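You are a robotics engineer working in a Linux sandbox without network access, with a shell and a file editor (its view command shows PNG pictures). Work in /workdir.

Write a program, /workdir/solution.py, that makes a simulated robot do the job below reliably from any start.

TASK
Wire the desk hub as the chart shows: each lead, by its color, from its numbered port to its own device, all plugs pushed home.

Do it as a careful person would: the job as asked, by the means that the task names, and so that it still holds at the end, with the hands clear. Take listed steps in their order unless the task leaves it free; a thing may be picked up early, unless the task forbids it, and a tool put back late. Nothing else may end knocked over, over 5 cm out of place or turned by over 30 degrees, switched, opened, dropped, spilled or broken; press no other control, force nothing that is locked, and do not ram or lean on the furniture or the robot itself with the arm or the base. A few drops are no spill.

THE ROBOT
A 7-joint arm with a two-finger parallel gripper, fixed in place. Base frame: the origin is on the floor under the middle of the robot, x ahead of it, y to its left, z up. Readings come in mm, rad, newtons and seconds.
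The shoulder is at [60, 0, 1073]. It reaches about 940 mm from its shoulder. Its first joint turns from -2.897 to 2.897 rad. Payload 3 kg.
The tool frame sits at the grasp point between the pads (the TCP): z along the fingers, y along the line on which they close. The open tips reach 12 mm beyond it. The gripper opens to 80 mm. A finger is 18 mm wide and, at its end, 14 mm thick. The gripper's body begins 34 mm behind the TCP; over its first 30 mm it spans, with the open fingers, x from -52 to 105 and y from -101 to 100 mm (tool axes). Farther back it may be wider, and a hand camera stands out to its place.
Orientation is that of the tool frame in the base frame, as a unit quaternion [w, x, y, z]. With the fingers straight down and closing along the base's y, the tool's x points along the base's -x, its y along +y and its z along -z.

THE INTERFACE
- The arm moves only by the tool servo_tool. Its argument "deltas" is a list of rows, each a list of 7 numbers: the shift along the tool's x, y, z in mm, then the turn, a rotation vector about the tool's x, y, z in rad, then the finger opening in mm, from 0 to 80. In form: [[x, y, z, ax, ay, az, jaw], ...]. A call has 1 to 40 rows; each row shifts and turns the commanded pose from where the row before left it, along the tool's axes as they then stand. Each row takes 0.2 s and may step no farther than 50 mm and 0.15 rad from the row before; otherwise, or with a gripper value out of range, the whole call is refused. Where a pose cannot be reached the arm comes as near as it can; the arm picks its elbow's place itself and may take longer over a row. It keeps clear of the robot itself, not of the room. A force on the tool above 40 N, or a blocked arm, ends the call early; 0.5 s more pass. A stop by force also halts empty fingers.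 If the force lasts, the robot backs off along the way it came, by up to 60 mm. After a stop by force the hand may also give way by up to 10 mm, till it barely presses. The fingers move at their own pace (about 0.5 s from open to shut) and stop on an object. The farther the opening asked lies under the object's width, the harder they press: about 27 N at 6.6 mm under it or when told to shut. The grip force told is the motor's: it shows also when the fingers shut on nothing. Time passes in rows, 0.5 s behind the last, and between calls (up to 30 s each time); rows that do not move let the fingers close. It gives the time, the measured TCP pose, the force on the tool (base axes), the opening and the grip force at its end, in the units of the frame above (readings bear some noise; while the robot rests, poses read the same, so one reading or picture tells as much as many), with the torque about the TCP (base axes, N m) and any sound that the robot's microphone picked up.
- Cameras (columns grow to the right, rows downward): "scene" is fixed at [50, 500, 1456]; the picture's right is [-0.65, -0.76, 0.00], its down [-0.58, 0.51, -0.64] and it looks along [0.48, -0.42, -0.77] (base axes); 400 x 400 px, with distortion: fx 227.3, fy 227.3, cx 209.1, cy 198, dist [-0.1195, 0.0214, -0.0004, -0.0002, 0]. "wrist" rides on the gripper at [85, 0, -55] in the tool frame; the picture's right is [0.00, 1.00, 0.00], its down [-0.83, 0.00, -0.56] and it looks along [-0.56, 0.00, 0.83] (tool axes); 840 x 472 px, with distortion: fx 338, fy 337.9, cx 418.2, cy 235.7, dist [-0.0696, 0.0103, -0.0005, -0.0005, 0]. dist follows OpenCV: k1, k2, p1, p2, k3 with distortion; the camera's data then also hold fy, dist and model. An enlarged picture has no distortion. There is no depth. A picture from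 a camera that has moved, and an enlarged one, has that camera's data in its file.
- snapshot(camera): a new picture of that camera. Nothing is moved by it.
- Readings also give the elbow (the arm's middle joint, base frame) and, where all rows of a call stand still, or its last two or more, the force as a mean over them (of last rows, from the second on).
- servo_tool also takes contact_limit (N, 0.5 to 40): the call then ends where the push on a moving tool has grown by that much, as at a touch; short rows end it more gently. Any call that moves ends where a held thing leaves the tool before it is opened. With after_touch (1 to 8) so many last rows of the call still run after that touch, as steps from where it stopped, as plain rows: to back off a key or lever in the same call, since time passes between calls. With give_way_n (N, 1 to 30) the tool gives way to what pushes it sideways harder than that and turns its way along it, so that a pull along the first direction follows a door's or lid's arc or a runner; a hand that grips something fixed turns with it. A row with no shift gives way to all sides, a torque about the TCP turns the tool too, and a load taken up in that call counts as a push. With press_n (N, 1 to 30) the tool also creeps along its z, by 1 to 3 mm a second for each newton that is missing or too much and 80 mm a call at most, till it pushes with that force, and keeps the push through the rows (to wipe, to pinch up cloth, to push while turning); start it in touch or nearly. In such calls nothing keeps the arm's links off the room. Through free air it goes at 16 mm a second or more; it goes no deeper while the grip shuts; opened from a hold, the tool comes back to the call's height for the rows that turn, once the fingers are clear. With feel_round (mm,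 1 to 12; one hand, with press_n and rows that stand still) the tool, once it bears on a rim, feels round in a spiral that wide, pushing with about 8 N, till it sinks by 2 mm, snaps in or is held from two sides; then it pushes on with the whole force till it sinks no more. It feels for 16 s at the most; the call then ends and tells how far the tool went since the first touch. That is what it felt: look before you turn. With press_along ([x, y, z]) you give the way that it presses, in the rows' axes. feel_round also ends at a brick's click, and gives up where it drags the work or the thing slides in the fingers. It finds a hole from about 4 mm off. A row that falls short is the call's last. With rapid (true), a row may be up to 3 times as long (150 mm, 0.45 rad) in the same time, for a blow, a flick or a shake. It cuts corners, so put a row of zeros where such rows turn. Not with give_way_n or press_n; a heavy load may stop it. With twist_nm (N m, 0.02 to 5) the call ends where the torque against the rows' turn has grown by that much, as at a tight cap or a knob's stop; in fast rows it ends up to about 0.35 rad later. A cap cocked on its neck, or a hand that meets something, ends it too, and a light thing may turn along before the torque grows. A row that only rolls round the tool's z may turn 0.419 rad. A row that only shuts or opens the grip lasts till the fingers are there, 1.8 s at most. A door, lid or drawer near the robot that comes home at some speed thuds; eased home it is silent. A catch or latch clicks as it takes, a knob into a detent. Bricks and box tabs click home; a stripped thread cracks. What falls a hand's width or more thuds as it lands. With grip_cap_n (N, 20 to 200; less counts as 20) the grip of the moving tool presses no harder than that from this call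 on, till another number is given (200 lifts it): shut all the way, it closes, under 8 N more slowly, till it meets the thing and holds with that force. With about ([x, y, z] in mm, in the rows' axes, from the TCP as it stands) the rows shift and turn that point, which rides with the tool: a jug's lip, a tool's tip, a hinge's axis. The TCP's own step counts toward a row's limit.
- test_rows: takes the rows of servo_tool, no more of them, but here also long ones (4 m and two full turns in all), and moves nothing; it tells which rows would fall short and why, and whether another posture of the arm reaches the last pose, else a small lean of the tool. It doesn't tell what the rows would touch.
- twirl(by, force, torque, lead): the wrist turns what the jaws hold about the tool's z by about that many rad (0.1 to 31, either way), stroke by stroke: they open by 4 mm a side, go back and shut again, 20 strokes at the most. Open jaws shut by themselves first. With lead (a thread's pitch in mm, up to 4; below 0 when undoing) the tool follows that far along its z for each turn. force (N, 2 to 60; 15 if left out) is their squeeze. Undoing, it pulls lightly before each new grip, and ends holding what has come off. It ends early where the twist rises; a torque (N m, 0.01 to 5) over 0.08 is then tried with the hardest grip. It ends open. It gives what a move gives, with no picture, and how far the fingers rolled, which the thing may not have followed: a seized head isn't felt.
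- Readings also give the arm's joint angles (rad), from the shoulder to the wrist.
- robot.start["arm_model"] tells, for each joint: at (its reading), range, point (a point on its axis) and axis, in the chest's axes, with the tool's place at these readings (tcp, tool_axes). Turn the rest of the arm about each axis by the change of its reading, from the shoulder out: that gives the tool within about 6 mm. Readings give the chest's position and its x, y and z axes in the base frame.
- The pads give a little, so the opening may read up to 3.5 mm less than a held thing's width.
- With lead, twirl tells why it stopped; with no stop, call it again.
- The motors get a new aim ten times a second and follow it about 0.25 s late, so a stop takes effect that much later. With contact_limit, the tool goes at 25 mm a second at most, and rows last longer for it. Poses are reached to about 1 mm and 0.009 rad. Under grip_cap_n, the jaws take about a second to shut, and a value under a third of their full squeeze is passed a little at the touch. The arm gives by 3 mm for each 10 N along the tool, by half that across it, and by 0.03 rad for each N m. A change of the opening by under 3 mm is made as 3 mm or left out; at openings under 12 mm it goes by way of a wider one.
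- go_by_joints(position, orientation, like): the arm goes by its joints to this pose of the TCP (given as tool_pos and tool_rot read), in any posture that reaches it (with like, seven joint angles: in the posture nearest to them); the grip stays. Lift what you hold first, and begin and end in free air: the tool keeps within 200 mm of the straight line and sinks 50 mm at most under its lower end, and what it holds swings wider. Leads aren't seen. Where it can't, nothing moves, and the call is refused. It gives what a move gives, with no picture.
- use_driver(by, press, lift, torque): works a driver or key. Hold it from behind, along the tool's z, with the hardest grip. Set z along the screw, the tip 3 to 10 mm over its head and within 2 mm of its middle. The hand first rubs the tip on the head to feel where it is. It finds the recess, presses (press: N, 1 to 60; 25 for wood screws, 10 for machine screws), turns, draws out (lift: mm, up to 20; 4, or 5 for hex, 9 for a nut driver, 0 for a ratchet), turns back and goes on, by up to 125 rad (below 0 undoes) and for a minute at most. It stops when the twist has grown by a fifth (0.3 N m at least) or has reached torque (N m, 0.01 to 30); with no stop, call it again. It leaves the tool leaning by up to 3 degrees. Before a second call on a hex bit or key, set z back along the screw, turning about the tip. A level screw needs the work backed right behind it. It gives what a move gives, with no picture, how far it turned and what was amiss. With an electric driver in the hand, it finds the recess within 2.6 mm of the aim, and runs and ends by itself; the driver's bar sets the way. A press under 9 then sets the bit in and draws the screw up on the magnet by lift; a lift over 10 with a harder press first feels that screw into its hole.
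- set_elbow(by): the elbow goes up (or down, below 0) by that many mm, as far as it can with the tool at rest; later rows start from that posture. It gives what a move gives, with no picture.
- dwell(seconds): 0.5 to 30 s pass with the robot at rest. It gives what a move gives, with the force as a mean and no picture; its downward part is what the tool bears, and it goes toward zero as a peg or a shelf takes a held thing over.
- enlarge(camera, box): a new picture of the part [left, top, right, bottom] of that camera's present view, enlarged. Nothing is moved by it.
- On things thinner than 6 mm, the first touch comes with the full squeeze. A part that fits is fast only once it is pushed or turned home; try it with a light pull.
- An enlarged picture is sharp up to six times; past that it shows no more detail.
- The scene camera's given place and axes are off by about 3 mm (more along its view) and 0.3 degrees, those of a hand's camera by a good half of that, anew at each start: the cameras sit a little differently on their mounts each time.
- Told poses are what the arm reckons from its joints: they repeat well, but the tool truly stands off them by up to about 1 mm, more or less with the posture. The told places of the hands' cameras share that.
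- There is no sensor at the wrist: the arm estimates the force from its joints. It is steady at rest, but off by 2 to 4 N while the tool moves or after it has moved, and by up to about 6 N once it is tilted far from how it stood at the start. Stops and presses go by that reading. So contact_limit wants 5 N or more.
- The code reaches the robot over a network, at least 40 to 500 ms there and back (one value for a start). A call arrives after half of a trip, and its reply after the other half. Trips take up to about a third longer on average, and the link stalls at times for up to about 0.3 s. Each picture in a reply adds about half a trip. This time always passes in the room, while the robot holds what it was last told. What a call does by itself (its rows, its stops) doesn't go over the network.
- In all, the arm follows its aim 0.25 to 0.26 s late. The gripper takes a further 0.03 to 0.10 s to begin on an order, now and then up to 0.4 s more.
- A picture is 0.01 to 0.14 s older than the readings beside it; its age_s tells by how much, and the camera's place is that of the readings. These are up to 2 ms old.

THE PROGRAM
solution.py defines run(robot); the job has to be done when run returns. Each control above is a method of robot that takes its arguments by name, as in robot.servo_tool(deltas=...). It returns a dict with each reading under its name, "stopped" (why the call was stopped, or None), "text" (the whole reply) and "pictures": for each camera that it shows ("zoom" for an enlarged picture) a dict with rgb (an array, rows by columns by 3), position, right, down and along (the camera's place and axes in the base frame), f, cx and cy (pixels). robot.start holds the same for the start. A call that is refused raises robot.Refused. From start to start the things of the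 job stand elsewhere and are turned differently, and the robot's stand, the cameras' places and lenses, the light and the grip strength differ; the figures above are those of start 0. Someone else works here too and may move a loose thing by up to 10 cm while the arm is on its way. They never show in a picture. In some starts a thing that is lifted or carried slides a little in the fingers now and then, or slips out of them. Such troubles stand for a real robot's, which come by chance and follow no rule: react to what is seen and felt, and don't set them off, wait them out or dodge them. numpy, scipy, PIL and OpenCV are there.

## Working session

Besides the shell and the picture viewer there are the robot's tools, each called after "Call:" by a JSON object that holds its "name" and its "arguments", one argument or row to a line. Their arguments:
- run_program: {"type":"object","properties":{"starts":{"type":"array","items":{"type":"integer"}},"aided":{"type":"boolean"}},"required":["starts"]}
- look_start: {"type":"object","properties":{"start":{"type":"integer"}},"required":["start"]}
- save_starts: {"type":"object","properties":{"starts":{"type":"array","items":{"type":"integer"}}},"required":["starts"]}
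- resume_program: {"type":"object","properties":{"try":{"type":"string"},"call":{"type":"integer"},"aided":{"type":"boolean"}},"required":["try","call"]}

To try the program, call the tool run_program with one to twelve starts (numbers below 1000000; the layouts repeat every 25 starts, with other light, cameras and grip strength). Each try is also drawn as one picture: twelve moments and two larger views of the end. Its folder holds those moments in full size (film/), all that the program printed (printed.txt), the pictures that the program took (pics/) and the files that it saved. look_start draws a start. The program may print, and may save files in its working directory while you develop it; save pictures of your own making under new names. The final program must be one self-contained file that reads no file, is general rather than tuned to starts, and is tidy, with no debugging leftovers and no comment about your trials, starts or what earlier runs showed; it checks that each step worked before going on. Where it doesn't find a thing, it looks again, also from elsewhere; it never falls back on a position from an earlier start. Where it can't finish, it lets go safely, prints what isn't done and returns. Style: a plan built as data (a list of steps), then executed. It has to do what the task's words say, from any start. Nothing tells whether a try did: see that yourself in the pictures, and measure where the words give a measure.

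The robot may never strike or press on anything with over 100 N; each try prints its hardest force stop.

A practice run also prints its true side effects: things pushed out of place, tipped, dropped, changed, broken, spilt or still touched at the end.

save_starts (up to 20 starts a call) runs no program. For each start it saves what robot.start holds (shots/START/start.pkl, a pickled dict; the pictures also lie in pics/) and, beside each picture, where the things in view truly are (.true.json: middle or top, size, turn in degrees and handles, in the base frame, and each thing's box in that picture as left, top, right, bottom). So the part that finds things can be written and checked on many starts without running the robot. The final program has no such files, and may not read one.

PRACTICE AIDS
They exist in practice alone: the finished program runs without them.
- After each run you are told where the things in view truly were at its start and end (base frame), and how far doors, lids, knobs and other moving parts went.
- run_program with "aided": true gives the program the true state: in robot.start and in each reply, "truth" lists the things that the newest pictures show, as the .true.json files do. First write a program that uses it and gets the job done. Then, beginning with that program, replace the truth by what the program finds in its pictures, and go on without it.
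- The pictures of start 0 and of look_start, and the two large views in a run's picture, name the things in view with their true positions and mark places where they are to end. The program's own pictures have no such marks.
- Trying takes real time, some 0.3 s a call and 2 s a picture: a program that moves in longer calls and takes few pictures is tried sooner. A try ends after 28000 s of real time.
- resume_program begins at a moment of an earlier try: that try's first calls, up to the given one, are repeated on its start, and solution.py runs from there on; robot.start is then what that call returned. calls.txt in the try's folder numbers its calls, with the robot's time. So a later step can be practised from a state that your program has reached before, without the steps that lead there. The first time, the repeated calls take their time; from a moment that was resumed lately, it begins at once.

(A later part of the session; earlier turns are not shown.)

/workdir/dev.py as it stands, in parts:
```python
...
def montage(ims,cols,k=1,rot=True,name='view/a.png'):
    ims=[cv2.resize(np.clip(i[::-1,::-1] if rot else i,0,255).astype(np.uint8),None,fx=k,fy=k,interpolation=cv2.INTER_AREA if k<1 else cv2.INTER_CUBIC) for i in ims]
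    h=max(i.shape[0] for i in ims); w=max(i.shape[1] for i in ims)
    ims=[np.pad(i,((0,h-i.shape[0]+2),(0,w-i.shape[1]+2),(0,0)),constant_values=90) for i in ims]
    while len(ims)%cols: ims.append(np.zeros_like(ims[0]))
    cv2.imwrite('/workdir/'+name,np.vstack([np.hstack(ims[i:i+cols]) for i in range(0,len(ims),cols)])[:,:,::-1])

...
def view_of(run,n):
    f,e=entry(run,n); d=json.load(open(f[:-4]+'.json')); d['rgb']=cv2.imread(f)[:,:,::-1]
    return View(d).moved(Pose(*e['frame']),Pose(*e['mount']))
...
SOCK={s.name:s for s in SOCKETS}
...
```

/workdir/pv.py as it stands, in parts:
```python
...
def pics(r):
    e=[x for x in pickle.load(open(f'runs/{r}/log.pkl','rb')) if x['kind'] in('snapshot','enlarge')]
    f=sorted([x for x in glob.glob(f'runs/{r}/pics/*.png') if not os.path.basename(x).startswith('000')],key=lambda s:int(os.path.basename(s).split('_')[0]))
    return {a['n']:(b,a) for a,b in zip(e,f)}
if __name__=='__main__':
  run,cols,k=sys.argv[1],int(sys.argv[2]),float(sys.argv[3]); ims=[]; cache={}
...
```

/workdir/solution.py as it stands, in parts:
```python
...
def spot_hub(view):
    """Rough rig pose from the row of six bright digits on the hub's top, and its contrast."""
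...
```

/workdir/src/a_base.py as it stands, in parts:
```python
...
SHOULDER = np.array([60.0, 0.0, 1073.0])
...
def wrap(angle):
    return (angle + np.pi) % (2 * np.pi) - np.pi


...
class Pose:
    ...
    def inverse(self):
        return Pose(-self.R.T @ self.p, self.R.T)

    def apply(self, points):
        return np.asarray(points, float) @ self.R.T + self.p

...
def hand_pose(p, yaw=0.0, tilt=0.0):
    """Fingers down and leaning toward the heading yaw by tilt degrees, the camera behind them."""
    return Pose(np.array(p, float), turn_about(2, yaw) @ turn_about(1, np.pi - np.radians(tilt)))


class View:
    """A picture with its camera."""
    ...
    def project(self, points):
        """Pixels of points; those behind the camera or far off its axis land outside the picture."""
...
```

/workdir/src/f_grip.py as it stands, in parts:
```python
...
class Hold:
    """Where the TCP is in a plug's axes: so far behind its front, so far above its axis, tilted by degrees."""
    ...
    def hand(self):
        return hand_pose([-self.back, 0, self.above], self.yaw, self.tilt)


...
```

View /workdir/view/a.png

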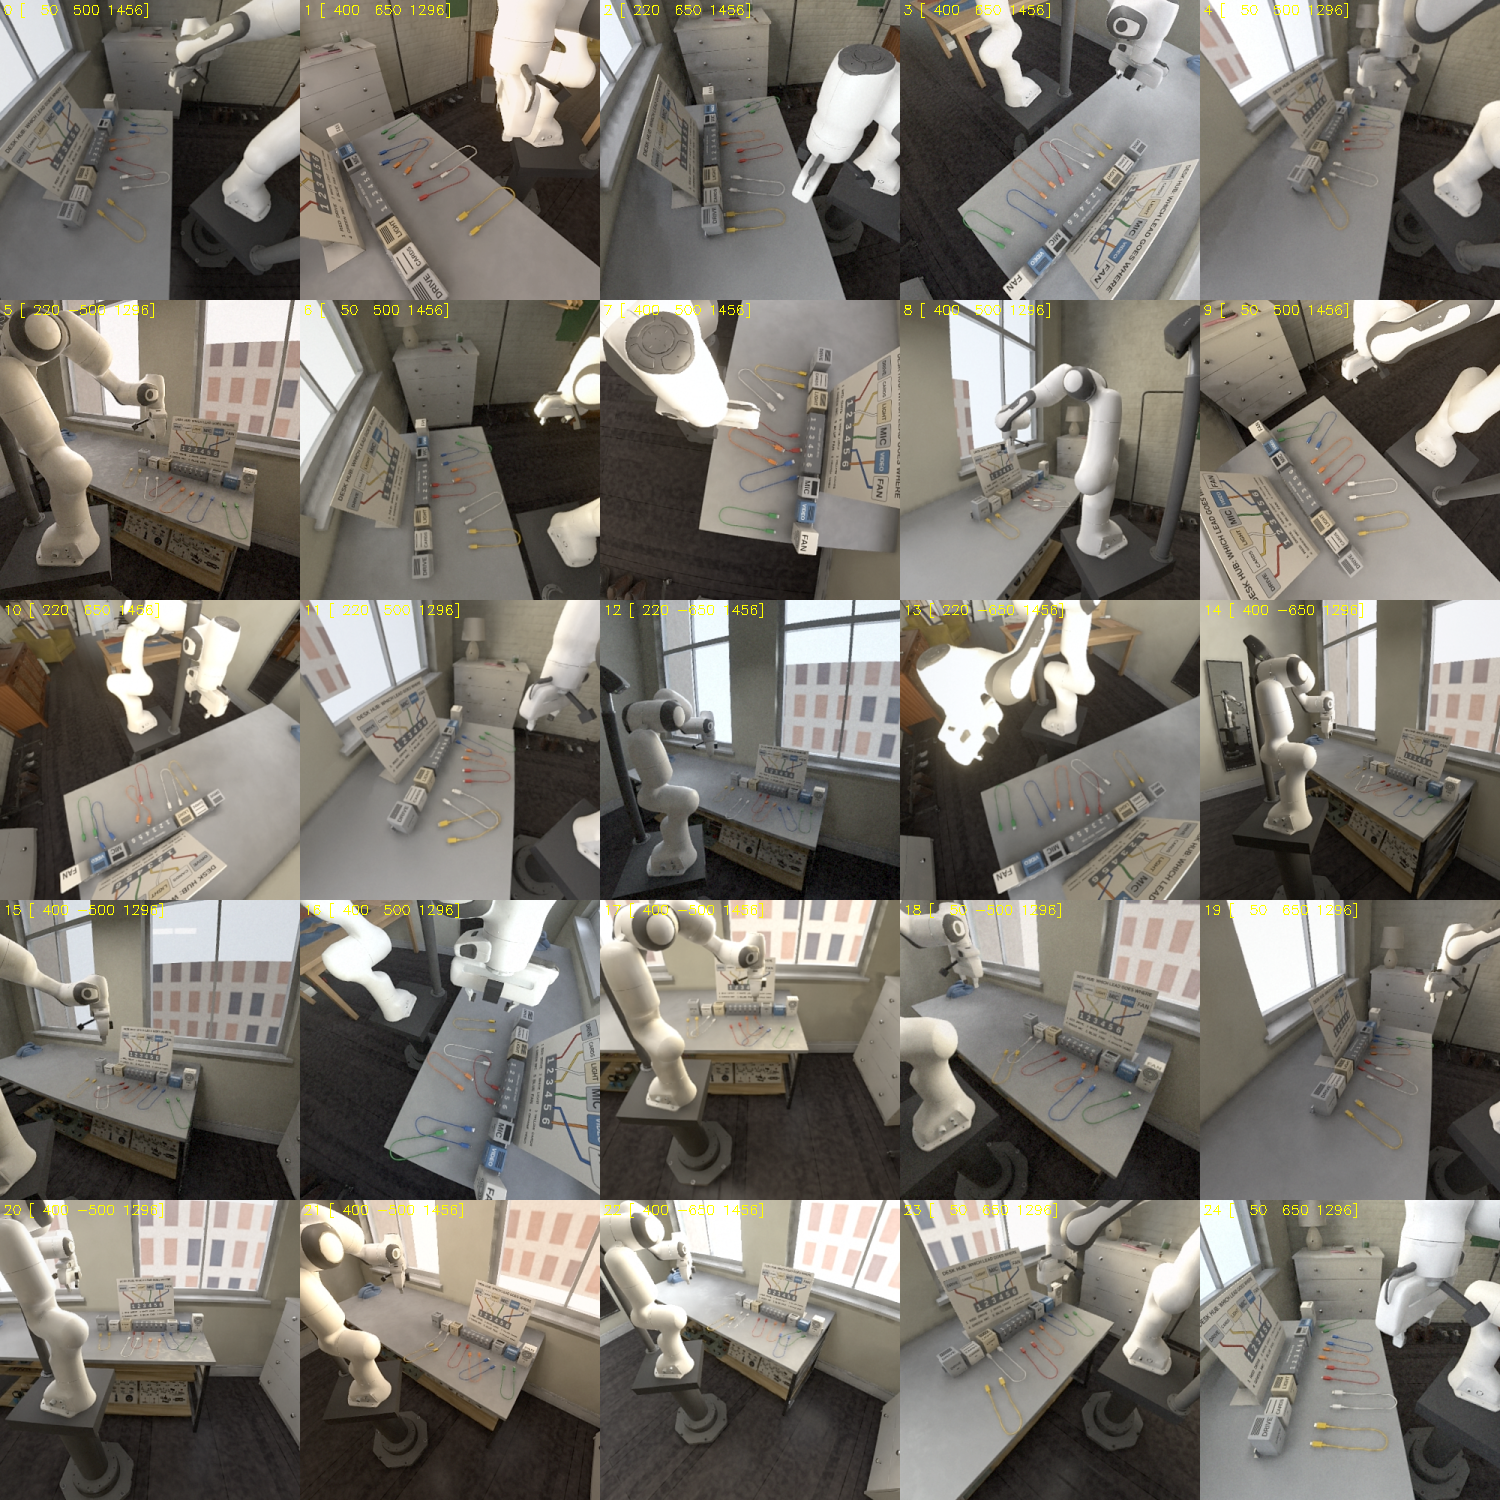

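```bash
cd /workdir && cat > t2.py <<'E'
from dev import *
R=pickle.load(open('rigs.pkl','rb'))
for s in range(25):
    d=pickle.load(open(f'shots/{s}/start.pkl','rb'))
    c,r=spot_hub(View(d['pictures']['wrist']))
    tr=json.load(open(glob.glob(f'shots/{s}/pics/*scene*.true.json')[0]))
    things=tr if isinstance(tr,list) else tr.get('things')
    hub=[t for t in things if 'hub' in t['name']]
    h=np.array(hub[0]['centre']) if hub and 'centre' in hub[0] else None
    p=np.array(d['tool_pos'])-SHOULDER
    print(s,f'{c:.2f}',r and r.p[:2].round(),h,'start az',round(np.degrees(np.arctan2(p[1],p[0]))),'hub az',h is not None and round(np.degrees(np.arctan2(h[1],h[0]-60))))
E
python3 t2.py
cat src/a_base.py > solution.py; cat >> solution.py <<'E'

def run(robot):
    np.set_printoptions(precision=2, suppress=True)
    def show(tag, r): print(tag, np.round(r['tool_pos']), np.array(r['joint angles']), r['stopped'])
    def go(az, rad, z, like=True):
        hop = hand_pose([60+rad*np.cos(az), rad*np.sin(az), z], az, 10)
        x,y,zz,w = Rotation.from_matrix(hop.R).as_quat()
        kw = dict(like=[az,.3,0,2.2,0,.7,0]) if like else {}
        try:
            show(f'go {az} {rad} {like}', robot.go_by_joints(position=hop.p.tolist(), orientation=[w,x,y,zz], **kw)); return True
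        except robot.Refused as e:
            print('go', az, rad, like, 'REFUSED', e); return False
    if not go(1.5, 450, 1080):
        show('elbow', robot.set_elbow(by=150))
        if not go(1.5, 450, 1080):
            go(1.5, 450, 1080, False)
            show('elbow', robot.set_elbow(by=150))
            go(1.5, 450, 1080)
    for az in (1.7, 1.9, 2.0, 2.1, 2.2, 2.3): go(az, 400, 1063)
    for rad in (350, 300, 270): go(1.5, rad, 900)
E
```

```text
0 0.09 [ 527. -322.] None start az -10 hub az False
1 0.31 [681. 385.] None start az 54 hub az False
2 0.33 [681. 313.] None start az 65 hub az False
3 0.33 [260. 654.] None start az 114 hub az False
4 0.28 [611. 315.] None start az 34 hub az False
5 0.28 [641. 350.] None start az 36 hub az False
6 0.04 [423.   1.] None start az 14 hub az False
7 0.03 [342. 233.] None start az 59 hub az False
8 0.02 [ 485. -534.] None start az -55 hub az False
9 0.02 [395. -31.] None start az 24 hub az False
10 0.02 [103. 666.] None start az 117 hub az False
11 0.24 [681. 313.] None start az 20 hub az False
12 0.34 [677. 381.] None start az 65 hub az False
13 0.30 [ 312. -540.] None start az -107 hub az False
14 0.26 [609. 460.] None start az 81 hub az False
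15 0.31 [680. 384.] None start az 31 hub az False
16 0.32 [262. 651.] None start az 81 hub az False
17 0.05 [437. 243.] None start az 49 hub az False
18 0.34 [ 609. -160.] None start az 39 hub az False
19 0.31 [647. 344.] None start az 3 hub az False
20 0.33 [313. 658.] None start az 108 hub az False
21 0.34 [645. 276.] None start az 69 hub az False
22 0.02 [607. 396.] None start az 83 hub az False
23 0.33 [603. 239.] None start az 21 hub az False
24 0.27 [616. 383.] None start az 72 hub az False
```

Call:
{"name": "run_program", "arguments": {
  "starts": [10,20],
  "aided": true
}}

```text
start 10: the program ran to its end; ended at 9 s after 15 calls; force stops 0; side effects: none; picture: runs/012_start10/film.png
truly, at the start (base frame, mm): red lead middle [189.0, 395.0, 742.0]; red wide plug middle [244.0, 506.0, 745.0], turned -12.0 degrees; red small plug middle [185.0, 518.0, 745.0], turned -12.0 degrees; yellow lead middle [-18.0, 469.0, 742.0]; yellow wide plug middle [9.0, 590.0, 745.0], turned 1.0 degrees; yellow small plug middle [-50.0, 587.0, 745.0], turned 1.0 degrees; white lead middle [67.0, 494.0, 742.0]; white wide plug middle [123.0, 604.0, 745.0], turned -13.0 degrees; white small plug middle [65.0, 618.0, 745.0], turned -13.0 degrees; green lead middle [544.0, 438.0, 742.0]; green wide plug middle [519.0, 559.0, 745.0], turned -2.0 degrees; green small plug middle [579.0, 555.0, 745.0], turned -2.0 degrees; orange lead middle [267.0, 496.0, 742.0]; orange wide plug middle [250.0, 622.0, 745.0], turned -34.0 degrees; orange small plug middle [299.0, 588.0, 745.0], turned -34.0 degrees; blue lead middle [483.0, 502.0, 742.0]
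truly, at the end (base frame, mm): red lead middle [189.0, 395.0, 742.0]; red wide plug middle [244.0, 506.0, 745.0], turned -12.0 degrees; red small plug middle [185.0, 518.0, 745.0], turned -12.0 degrees; yellow lead middle [-18.0, 469.0, 742.0]; yellow wide plug middle [9.0, 590.0, 745.0], turned 1.0 degrees; yellow small plug middle [-50.0, 587.0, 745.0], turned 1.0 degrees; white lead middle [67.0, 494.0, 742.0]; white wide plug middle [123.0, 604.0, 745.0], turned -13.0 degrees; white small plug middle [65.0, 618.0, 745.0], turned -13.0 degrees; green lead middle [544.0, 438.0, 742.0]; green wide plug middle [519.0, 559.0, 745.0], turned -2.0 degrees; green small plug middle [579.0, 555.0, 745.0], turned -2.0 degrees; orange lead middle [267.0, 496.0, 742.0]; orange wide plug middle [250.0, 622.0, 745.0], turned -34.0 degrees; orange small plug middle [299.0, 588.0, 745.0], turned -34.0 degrees; blue lead middle [483.0, 502.0, 742.0]
go 1.5 450 True REFUSED it found no way there; nothing moved
elbow [-123.  365. 1114.] [ 0.95 -0.79  0.88  2.39  0.6   1.37  1.52] None
go 1.5 450 True REFUSED it found no way there; nothing moved
go 1.5 450 False REFUSED it found no way there; nothing moved
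elbow [-123.  365. 1114.] [ 0.95 -0.79  0.88  2.39  0.6   1.37  1.52] None
go 1.5 450 True REFUSED it found no way there; nothing moved
go 1.7 400 True REFUSED it found no way there; nothing moved
go 1.9 400 True REFUSED it found no way there; nothing moved
go 2.0 400 True REFUSED it found no way there; nothing moved
go 2.1 400 True REFUSED it found no way there; nothing moved
go 2.2 400 True REFUSED it found no way there; nothing moved
go 2.3 400 True REFUSED it found no way there; nothing moved
go 1.5 350 True REFUSED it found no way there; nothing moved
go 1.5 300 True REFUSED it found no way there; nothing moved
go 1.5 270 True REFUSED it found no way there; nothing moved

start 20: the program ran to its end; ended at 14 s after 10 calls; force stops 0; side effects: none; picture: runs/012_start20/film.png
truly, at the start (base frame, mm): red lead middle [244.0, 505.0, 742.0]; red wide plug middle [267.0, 626.0, 745.0], turned 3.0 degrees; red small plug middle [207.0, 621.0, 745.0], turned 3.0 degrees; yellow lead middle [34.0, 479.0, 742.0]; yellow wide plug middle [35.0, 602.0, 745.0], turned 14.0 degrees; yellow small plug middle [-23.0, 587.0, 745.0], turned 14.0 degrees; white lead middle [203.0, 415.0, 743.0]; white wide plug middle [245.0, 531.0, 745.0], turned -4.0 degrees; white small plug middle [185.0, 538.0, 745.0], turned -6.0 degrees; green lead middle [548.0, 462.0, 744.0]; green wide plug middle [569.0, 581.0, 745.0], turned -19.0 degrees; green small plug middle [625.0, 559.0, 745.0], turned -23.0 degrees; orange lead middle [348.0, 401.0, 742.0]; orange wide plug middle [328.0, 523.0, 745.0], turned -5.0 degrees; orange small plug middle [387.0, 517.0, 745.0], turned -5.0 degrees; blue lead middle [461.0, 497.0, 743.0]
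truly, at the end (base frame, mm): red lead middle [244.0, 505.0, 742.0]; red wide plug middle [267.0, 626.0, 745.0], turned 3.0 degrees; red small plug middle [207.0, 621.0, 745.0], turned 3.0 degrees; yellow lead middle [34.0, 479.0, 742.0]; yellow wide plug middle [35.0, 602.0, 745.0], turned 14.0 degrees; yellow small plug middle [-23.0, 587.0, 745.0], turned 14.0 degrees; white lead middle [203.0, 415.0, 743.0]; white wide plug middle [245.0, 531.0, 745.0], turned -4.0 degrees; white small plug middle [185.0, 538.0, 745.0], turned -6.0 degrees; green lead middle [548.0, 462.0, 744.0]; green wide plug middle [569.0, 581.0, 745.0], turned -19.0 degrees; green small plug middle [625.0, 559.0, 745.0], turned -23.0 degrees; orange lead middle [348.0, 401.0, 742.0]; orange wide plug middle [328.0, 523.0, 745.0], turned -5.0 degrees; orange small plug middle [387.0, 517.0, 745.0], turned -5.0 degrees; blue lead middle [461.0, 497.0, 743.0]
go 1.5 450 True [  92.  449. 1080.] [ 1.46 -0.39  0.04  2.5   0.02  0.85 -0.02] None
go 1.7 400 True [   8.  396. 1063.] [ 1.7  -0.54  0.    2.67 -0.01  0.83  0.  ] None
go 1.9 400 True [ -70.  379. 1063.] [ 1.86 -0.54  0.04  2.67  0.03  0.83 -0.02] None
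go 2.0 400 True REFUSED it found no way there; nothing moved
go 2.1 400 True REFUSED it found no way there; nothing moved
go 2.2 400 True REFUSED it found no way there; nothing moved
go 2.3 400 True REFUSED it found no way there; nothing moved
go 1.5 350 True [ 85. 349. 900.] [ 0.95 -0.35  0.73  2.96  0.66  0.34 -0.45] None
go 1.5 300 True REFUSED it found no way there; nothing moved
go 1.5 270 True [ 79. 270. 900.] [-0.27  0.43  2.06  2.81  2.23 -0.55 -2.05] None
```

```bash
cd /workdir && cat > t2.py <<'E'
from dev import *
ims=[]
for s in (3,10,8,12,14,9):
    d=pickle.load(open(f'shots/{s}/start.pkl','rb')); v=View(d['pictures']['scene'])
    im=cv2.resize(np.clip(255*(v.rgb/255.)**.7,0,255).astype(np.uint8),None,fx=1.3,fy=1.3)
    for (x,y),c in (((-150,150),(255,0,0)),((-100,200),(0,255,0)),((-100,150),(0,128,255))):
        for z in range(700,1600,25):
            p=v.project([x,y,z])*1.3; cv2.circle(im,(int(p[0]),int(p[1])),1,c,-1)
    ims.append(im)
montage(ims,3,rot=False)
E
python3 t2.py; grep "#.*servo" runs/011_start10/log.txt | awk '{print}' | cut -c1-130 | awk -F'q\\[' '!s[$2]++' | head -30
```

```text
      #1 t3 servo p[-145.7  347.1 1100.2] F[1.3 0.6 1.9] w80.0    q[ 1.  -0.9  0.9  2.4  0.7  1.3  0.9]
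      #11 t16 servo p[-105.4  357.7 1092.6] F[-1.  -0.6  0.3] w80.0    q[ 1.  -0.9  0.9  2.5  0.6  1.2  0.7]
      #12 t19 servo p[ -36.1  376.8 1078.8] F[ 1.  -0.6 -1.9] w80.0    q[ 0.5 -1.4  1.   2.5  1.   1.6 -0.2]
      #15 t24 servo p[ -97.6  348.4 1073.7] F[ 1.6  0.9 -0.1] w80.0    q[ 0.7 -1.4  1.   2.6  1.1  1.6 -0.4]
      #22 t33 servo p[-280.4  279.3  317. ] F[-0.1  0.4  1.2] w80.0    q[ 0.5 -1.3  1.   2.6  1.1  1.5 -0.6]
      #119 t157 servo p[ -92.6  349.6 1058.9] F[ 0.1  2.3 -0.4] w80.0    q[ 0.7 -1.4  1.   2.6  1.1  1.5 -0.7]
      #123 t162 servo p[-282.5  281.9  307.5] F[-1.4  1.5  0.5] w80.0    q[ 0.6 -1.3  1.1  2.6  1.1  1.4 -0.8]
      #124 t163 servo p[-282.6  282.1  307.4] F[-1.4  1.5  0.6] w80.0    q[ 0.6 -1.3  1.1  2.7  1.1  1.4 -0.8]
      #133 t175 servo p[-269.9  278.9  294.8] F[0.8 1.8 0.7] w80.0    q[ 0.4 -1.5  1.1  2.6  1.3  1.6 -0.8]
```

View /workdir/view/a.png

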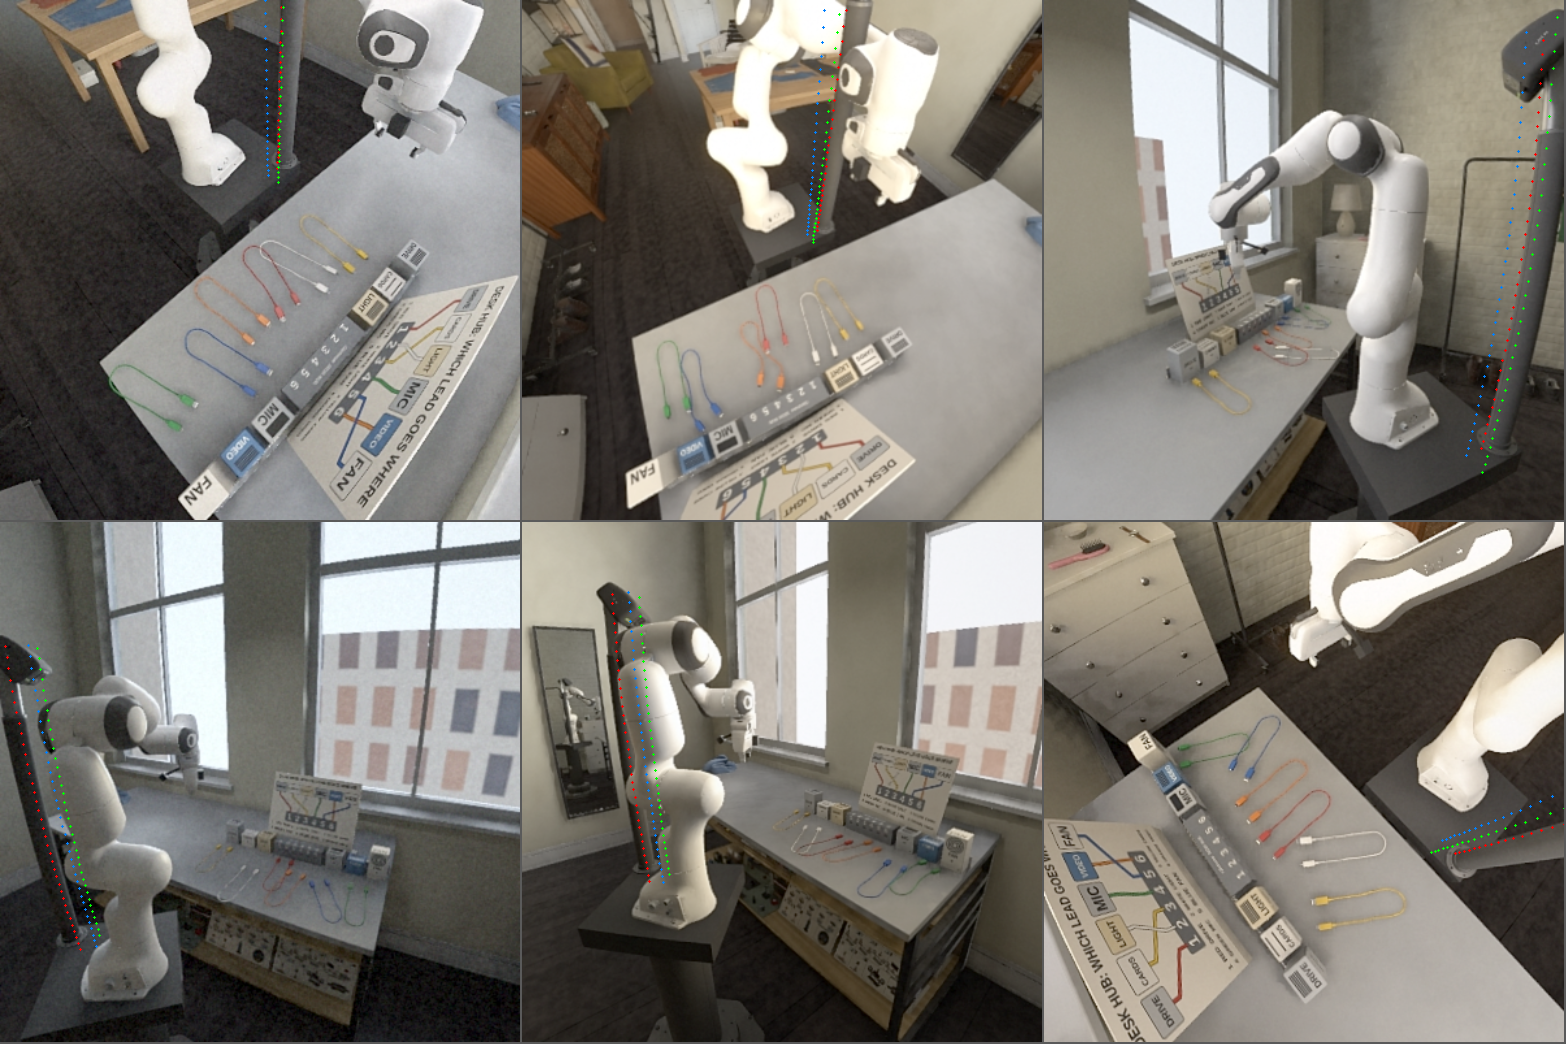

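```bash
cd /workdir && cat src/a_base.py > solution.py; cat >> solution.py <<'E'

def run(robot):
    np.set_printoptions(precision=2, suppress=True)
    def show(tag, r): print(tag, np.round(r['tool_pos']), np.array(r['joint angles']), r['stopped'])
    def go(az, rad, z, tilt, like=True):
        hop = hand_pose([60+rad*np.cos(az), rad*np.sin(az), z], az, tilt)
        x,y,zz,w = Rotation.from_matrix(hop.R).as_quat()
        kw = dict(like=[az,.3,0,2.2,0,.7,0]) if like else {}
        try:
            show(f'go {az} {rad} {z} {like}', robot.go_by_joints(position=hop.p.tolist(), orientation=[w,x,y,zz], **kw)); return True
        except robot.Refused as e:
            print('go', az, rad, z, like, 'REFUSED', str(e)[:40]); return False
    for p in ((2.4, 450, 1120, 10), (2.85, 450, 1150, 15), (2.85, 450, 1450, 60), (2.85, 350, 1760, 110), (2.3, 350, 1760, 110), (1.7, 350, 1760, 110), (1.3, 450, 1450, 60), (1.3, 400, 1063, 10)):
        go(*p) or go(*p, False)
E
```

```text
(no output)
```

Call:
{"name": "run_program", "arguments": {
  "starts": [10],
  "aided": true
}}

```text
start 10: the program ran to its end; ended at 21 s after 12 calls; force stops 0; side effects: none; picture: runs/013_start10/film.png
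truly, at the start (base frame, mm): red lead middle [189.0, 395.0, 742.0]; red wide plug middle [244.0, 506.0, 745.0], turned -12.0 degrees; red small plug middle [185.0, 518.0, 745.0], turned -12.0 degrees; yellow lead middle [-18.0, 469.0, 742.0]; yellow wide plug middle [9.0, 590.0, 745.0], turned 1.0 degrees; yellow small plug middle [-50.0, 587.0, 745.0], turned 1.0 degrees; white lead middle [67.0, 494.0, 742.0]; white wide plug middle [123.0, 604.0, 745.0], turned -13.0 degrees; white small plug middle [65.0, 618.0, 745.0], turned -13.0 degrees; green lead middle [544.0, 438.0, 742.0]; green wide plug middle [519.0, 559.0, 745.0], turned -2.0 degrees; green small plug middle [579.0, 555.0, 745.0], turned -2.0 degrees; orange lead middle [267.0, 496.0, 742.0]; orange wide plug middle [250.0, 622.0, 745.0], turned -34.0 degrees; orange small plug middle [299.0, 588.0, 745.0], turned -34.0 degrees; blue lead middle [483.0, 502.0, 742.0]
truly, at the end (base frame, mm): red lead middle [189.0, 395.0, 742.0]; red wide plug middle [244.0, 506.0, 745.0], turned -12.0 degrees; red small plug middle [185.0, 518.0, 745.0], turned -12.0 degrees; yellow lead middle [-18.0, 469.0, 742.0]; yellow wide plug middle [9.0, 590.0, 745.0], turned 1.0 degrees; yellow small plug middle [-50.0, 587.0, 745.0], turned 1.0 degrees; white lead middle [67.0, 494.0, 742.0]; white wide plug middle [123.0, 604.0, 745.0], turned -13.0 degrees; white small plug middle [65.0, 618.0, 745.0], turned -13.0 degrees; green lead middle [544.0, 438.0, 742.0]; green wide plug middle [519.0, 559.0, 745.0], turned -2.0 degrees; green small plug middle [579.0, 555.0, 745.0], turned -2.0 degrees; orange lead middle [267.0, 496.0, 742.0]; orange wide plug middle [250.0, 622.0, 745.0], turned -34.0 degrees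; orange small plug middle [299.0, 588.0, 745.0], turned -34.0 degrees; blue lead middle [483.0, 502.0, 742.0]
go 2.4 450 1120 True REFUSED it found no way there; nothing moved
go 2.4 450 1120 False [-272.  304. 1120.] [ 0.77 -1.45  1.    2.31  1.21  1.78 -0.88] None
go 2.85 450 1150 True [-371.  129. 1150.] [ 2.6  -0.5   0.23  2.44  0.14  0.94 -0.1 ] None
go 2.85 450 1450 True REFUSED it found no way there; nothing moved
go 2.85 450 1450 False REFUSED it found no way there; nothing moved
go 2.85 350 1760 True [-275.  101. 1761.] [ 2.7  -0.67  0.11  1.79  0.38  0.1  -0.3 ] None
go 2.3 350 1760 True REFUSED it found no way there; nothing moved
go 2.3 350 1760 False REFUSED it found no way there; nothing moved
go 1.7 350 1760 True REFUSED it found no way there; nothing moved
go 1.7 350 1760 False [  15.  347. 1760.] [ 2.03 -0.68 -0.22  1.76 -0.73  0.15  0.55] None
go 1.3 450 1450 True [ 180.  434. 1450.] [ 1.29 -0.73  0.01  2.22  0.02  0.6  -0.02] None
go 1.3 400 1063 True [ 167.  386. 1063.] [ 1.27 -0.54  0.03  2.67  0.02  0.83 -0.02] None
```

```bash
cd /workdir
cat > t2.py <<'E'
from dev import *
for s,name in ((0,'red small plug'),(5,'red small plug'),(4,'green small plug')):
    d=pickle.load(open(f'runs/011_start{s}/log.pkl','rb')); last=None; out=[]
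    for e in d:
        for t in e.get('truth') or []:
            if t['name']==name and e['n']>20:
                fr=Pose(*e['frame']); p=fr.inverse().apply(t['centre']).round(); y=round(np.degrees(wrap(np.radians(t.get('yaw',0)+90)-fr.yaw)))
                if last is None or np.abs(p-last).max()>5: out.append(f"#{e['n']}{p.astype(int)}@{y}/t{t.get('tilt')}"); last=p
    print(s,name,*out)
print()
for s in (0,1,2,3,4,5,6,7,8,9,17):
    d=pickle.load(open(f'runs/011_start{s}/log.pkl','rb')); L=open(f'runs/011_start{s}/log.txt').read()
    import re
    con=[(int(n),c) for n,c in re.findall(r'> #(\d+) connect \[ (\w+)>',L)]
    first={}
    for n,c in con: first.setdefault(c,n)
    pos=defaultdict(list)
    for e in d:
        for t in e.get('truth') or []:
            if 'plug' in t['name'] and e['n']>18:
                fr=Pose(*e['frame']); pos[t['name']].append((e['n'],fr.inverse().apply(t['centre']),np.degrees(wrap(np.radians(t.get('yaw',0)+90)-fr.yaw))))
    out=[]
    for c,n in first.items():
        for end in ('wide','small'):
            P=[p for p in pos[f'{c} {end} plug'] if p[0]<=n+7]
            if P:
                dd=P[-1][1]-P[0][1]; out.append(f"{c[0]}{end[0]}({P[0][1][0]+16:.0f},{P[0][1][1]:.0f}@{P[0][2]:.0f})"+(f"->[{dd[0]:.0f},{dd[1]:.0f}@{P[-1][2]-P[0][2]:.0f}]" if np.abs(dd).max()>6 else ''))
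    print(s,*out)
E
python3 t2.py
```

```text
0 red small plug #21[-69  84   5]@-18/t90 #71[-49 340  29]@0/t90 #80[-16 340  36]@0/t90 #275[-17 295  14]@-11/t53 #284[ -5 297  11]@0/t75 #295[ 36 297  11]@-1/t69
5 red small plug #21[-67  84   6]@-6/t90 #100[-50 340  30]@0/t90 #110[-18 340  37]@0/t90 #280[-21 340  27]@2/t117
4 green small plug #23[-102 -354    5]@-17/t90 #204[ -83 -386    5]@-78/t90

0 rw(-70,26@-18) rs(-53,84@-18) ow(-23,-39@16) os(-7,-97@16) ww(-121,128@13)->[53,83@-60] ws(-135,187@13)->[59,50@-40] yw(-81,257@-31)->[-30,6@-1] ys(-52,310@-31) gw(-51,-284@-36) gs(-87,-332@-36) bw(-107,-171@0)
1 rw(-107,39@-12) rs(-96,97@-12) ow(-114,-41@22) os(-95,-94@11) ww(-207,10@2) ws(-210,72@-2)->[114,68@-6] yw(-154,239@-4) ys(-151,300@-4) gw(-156,-270@11) gs(-145,-329@11)
2 rw(-83,11@5) rs(-89,71@5) ow(-12,-46@-0) os(-13,-106@-0) gw(-185,-257@21)->[89,45@77] gs(-165,-314@19)->[94,78@98] ww(-52,154@-16) ws(-34,211@-16) yw(-12,311@-3) ys(-10,371@-3)
3 rw(-113,23@-19) rs(-110,80@-17) ow(-129,-20@6) os(-124,-80@6) ww(-78,149@11) ws(-93,207@13) yw(-61,249@-2)->[-2,18@10] ys(-60,309@-2) gw(-119,-278@20) gs(-100,-335@20)
4 rw(-54,32@21) rs(-76,87@21) ow(-82,-41@16) os(-67,-100@16) bw(-106,-139@5) bs(-100,-199@5) gw(-67,-297@-17) gs(-86,-354@-17) ww(-62,196@-3) ws(-57,256@-3) yw(-41,303@-38) ys(-4,351@-38)
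5 ww(-96,153@29) ws(-125,206@30) rw(-62,27@-13) rs(-51,84@-6) bw(-121,-131@-3) bs(-123,-191@-3) ow(-126,-25@-12) os(-139,-84@-12) yw(-60,306@23) ys(-84,361@23) gw(-146,-255@21) gs(-126,-311@21)
6 rw(-11,1@-2) rs(-10,61@-2) bw(-75,-121@10) ow(-127,-14@9) os(-119,-74@9) ww(-129,139@20)->[8,4@3] ws(-149,196@20)->[10,-4@0] yw(-162,239@-7) ys(-156,299@-7) gw(-167,-253@-33)->[49,-30@-50] gs(-190,-307@-31)
7 ww(-135,137@-37) ws(-99,185@-37) rw(-11,-30@12) rs(-24,29@12) ow(-80,-31@-18) os(-100,-87@-18) yw(-20,247@-5) ys(-16,307@-5) gw(-68,-292@-1) gs(-71,-352@-1)
8 ow(-14,-9@-23) os(-39,-63@-23) rw(-70,45@-14) rs(-57,104@-14) ww(-140,61@24)->[8,40@3] ws(-164,115@24) bw(-22,-109@14) bs(-8,-167@14) yw(-33,297@-13) ys(-21,356@-13) gw(-14,-270@-27) gs(-42,-323@-27)
9 ow(-77,-27@3) os(-75,-87@3) ww(-143,113@-33) ws(-110,164@-33) rw(-66,33@4) rs(-71,93@4) yw(-77,252@-32) ys(-46,304@-32) gw(-5,-292@-26) gs(-32,-346@-27)
17 rw(-101,13@15) rs(-127,68@18) bw(-129,-125@-37) bs(-165,-173@-37) ow(-27,-28@12)->[17,-1@-3] os(-15,-87@12)->[-41,0@2] gw(-129,-269@-26)->[-9,-17@-1] gs(-157,-322@-26) ww(-54,191@-18) ws(-15,239@-18) yw(-28,317@14) ys(-45,375@14)
```

```bash
cd /workdir && cat > t3.py <<'E'
from dev import *
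Z=[]
for s in (0,1,2,3,4,5,6,7,8,9,17):
    run=f'011_start{s}'
    for n,(f,e) in pv.pics(run).items():
        if e['kind']=='enlarge': Z.append((run,n,e))
def overlay(run,n,e,plug=None):
    v=view_of(run,n); sock=SOCK[e['ctx']['socket']]; hold=Hold(*e['ctx']['hold']); tool=Pose(*e['tool'])
    nominal=tool@hold.hand.inverse()
    im=np.clip(v.rgb*min(130/np.median(v.rgb),2.5),0,255).astype(np.uint8)
    for pose,c in ((nominal,(255,0,255)),(plug,(0,255,255))):
        if pose is None: continue
        w=sock.plug_width/2
        P=v.project(pose.apply([[0,w,5.5],[0,-w,5.5],[-29.5,-w,5.5],[-29.5,-w,-5.5],[-29.5,w,-5.5],[-29.5,w,5.5],[-29.5,-w,5.5],[-29.5,w,5.5]]))
        cv2.polylines(im,[np.int32(P*16)],True,c,1,cv2.LINE_AA,4)
    P=v.project(sock.centre+np.array([[0,a*sock.size[0]/2,b*sock.size[1]/2] for a,b in((1,1),(1,-1),(-1,-1),(-1,1))]))
    cv2.polylines(im,[np.int32(P*16)],True,(0,255,0),1,cv2.LINE_AA,4)
    c=v.project(nominal.apply([-8,0,3])).astype(int); im=np.ascontiguousarray(np.pad(im,((200,200),(200,200),(0,0)))[c[1]+200-130:c[1]+200+130,c[0]+200-150:c[0]+200+150][::-1,::-1])
    cv2.putText(im,f'{run.split("start")[1]}:{n}',(4,16),0,.5,(255,255,0),1); return im
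if __name__=='__main__':
    print(len(Z), view_of(*Z[0][:2]).rgb.shape, view_of(*Z[0][:2]).focal)
    pick=[z for z in Z if z[2]['ctx']['color']=='white'][::3][:5]+[z for z in Z if (z[0].split('start')[1],z[1]) in (('0',406),('7',104),('17',129),('2',240),('0',275))]+Z[3:60:6]
    montage([overlay(*z) for z in pick],5,rot=False)
E
python3 t3.py
```

```text
145 (475, 840, 3) [854.7 854.7]
```

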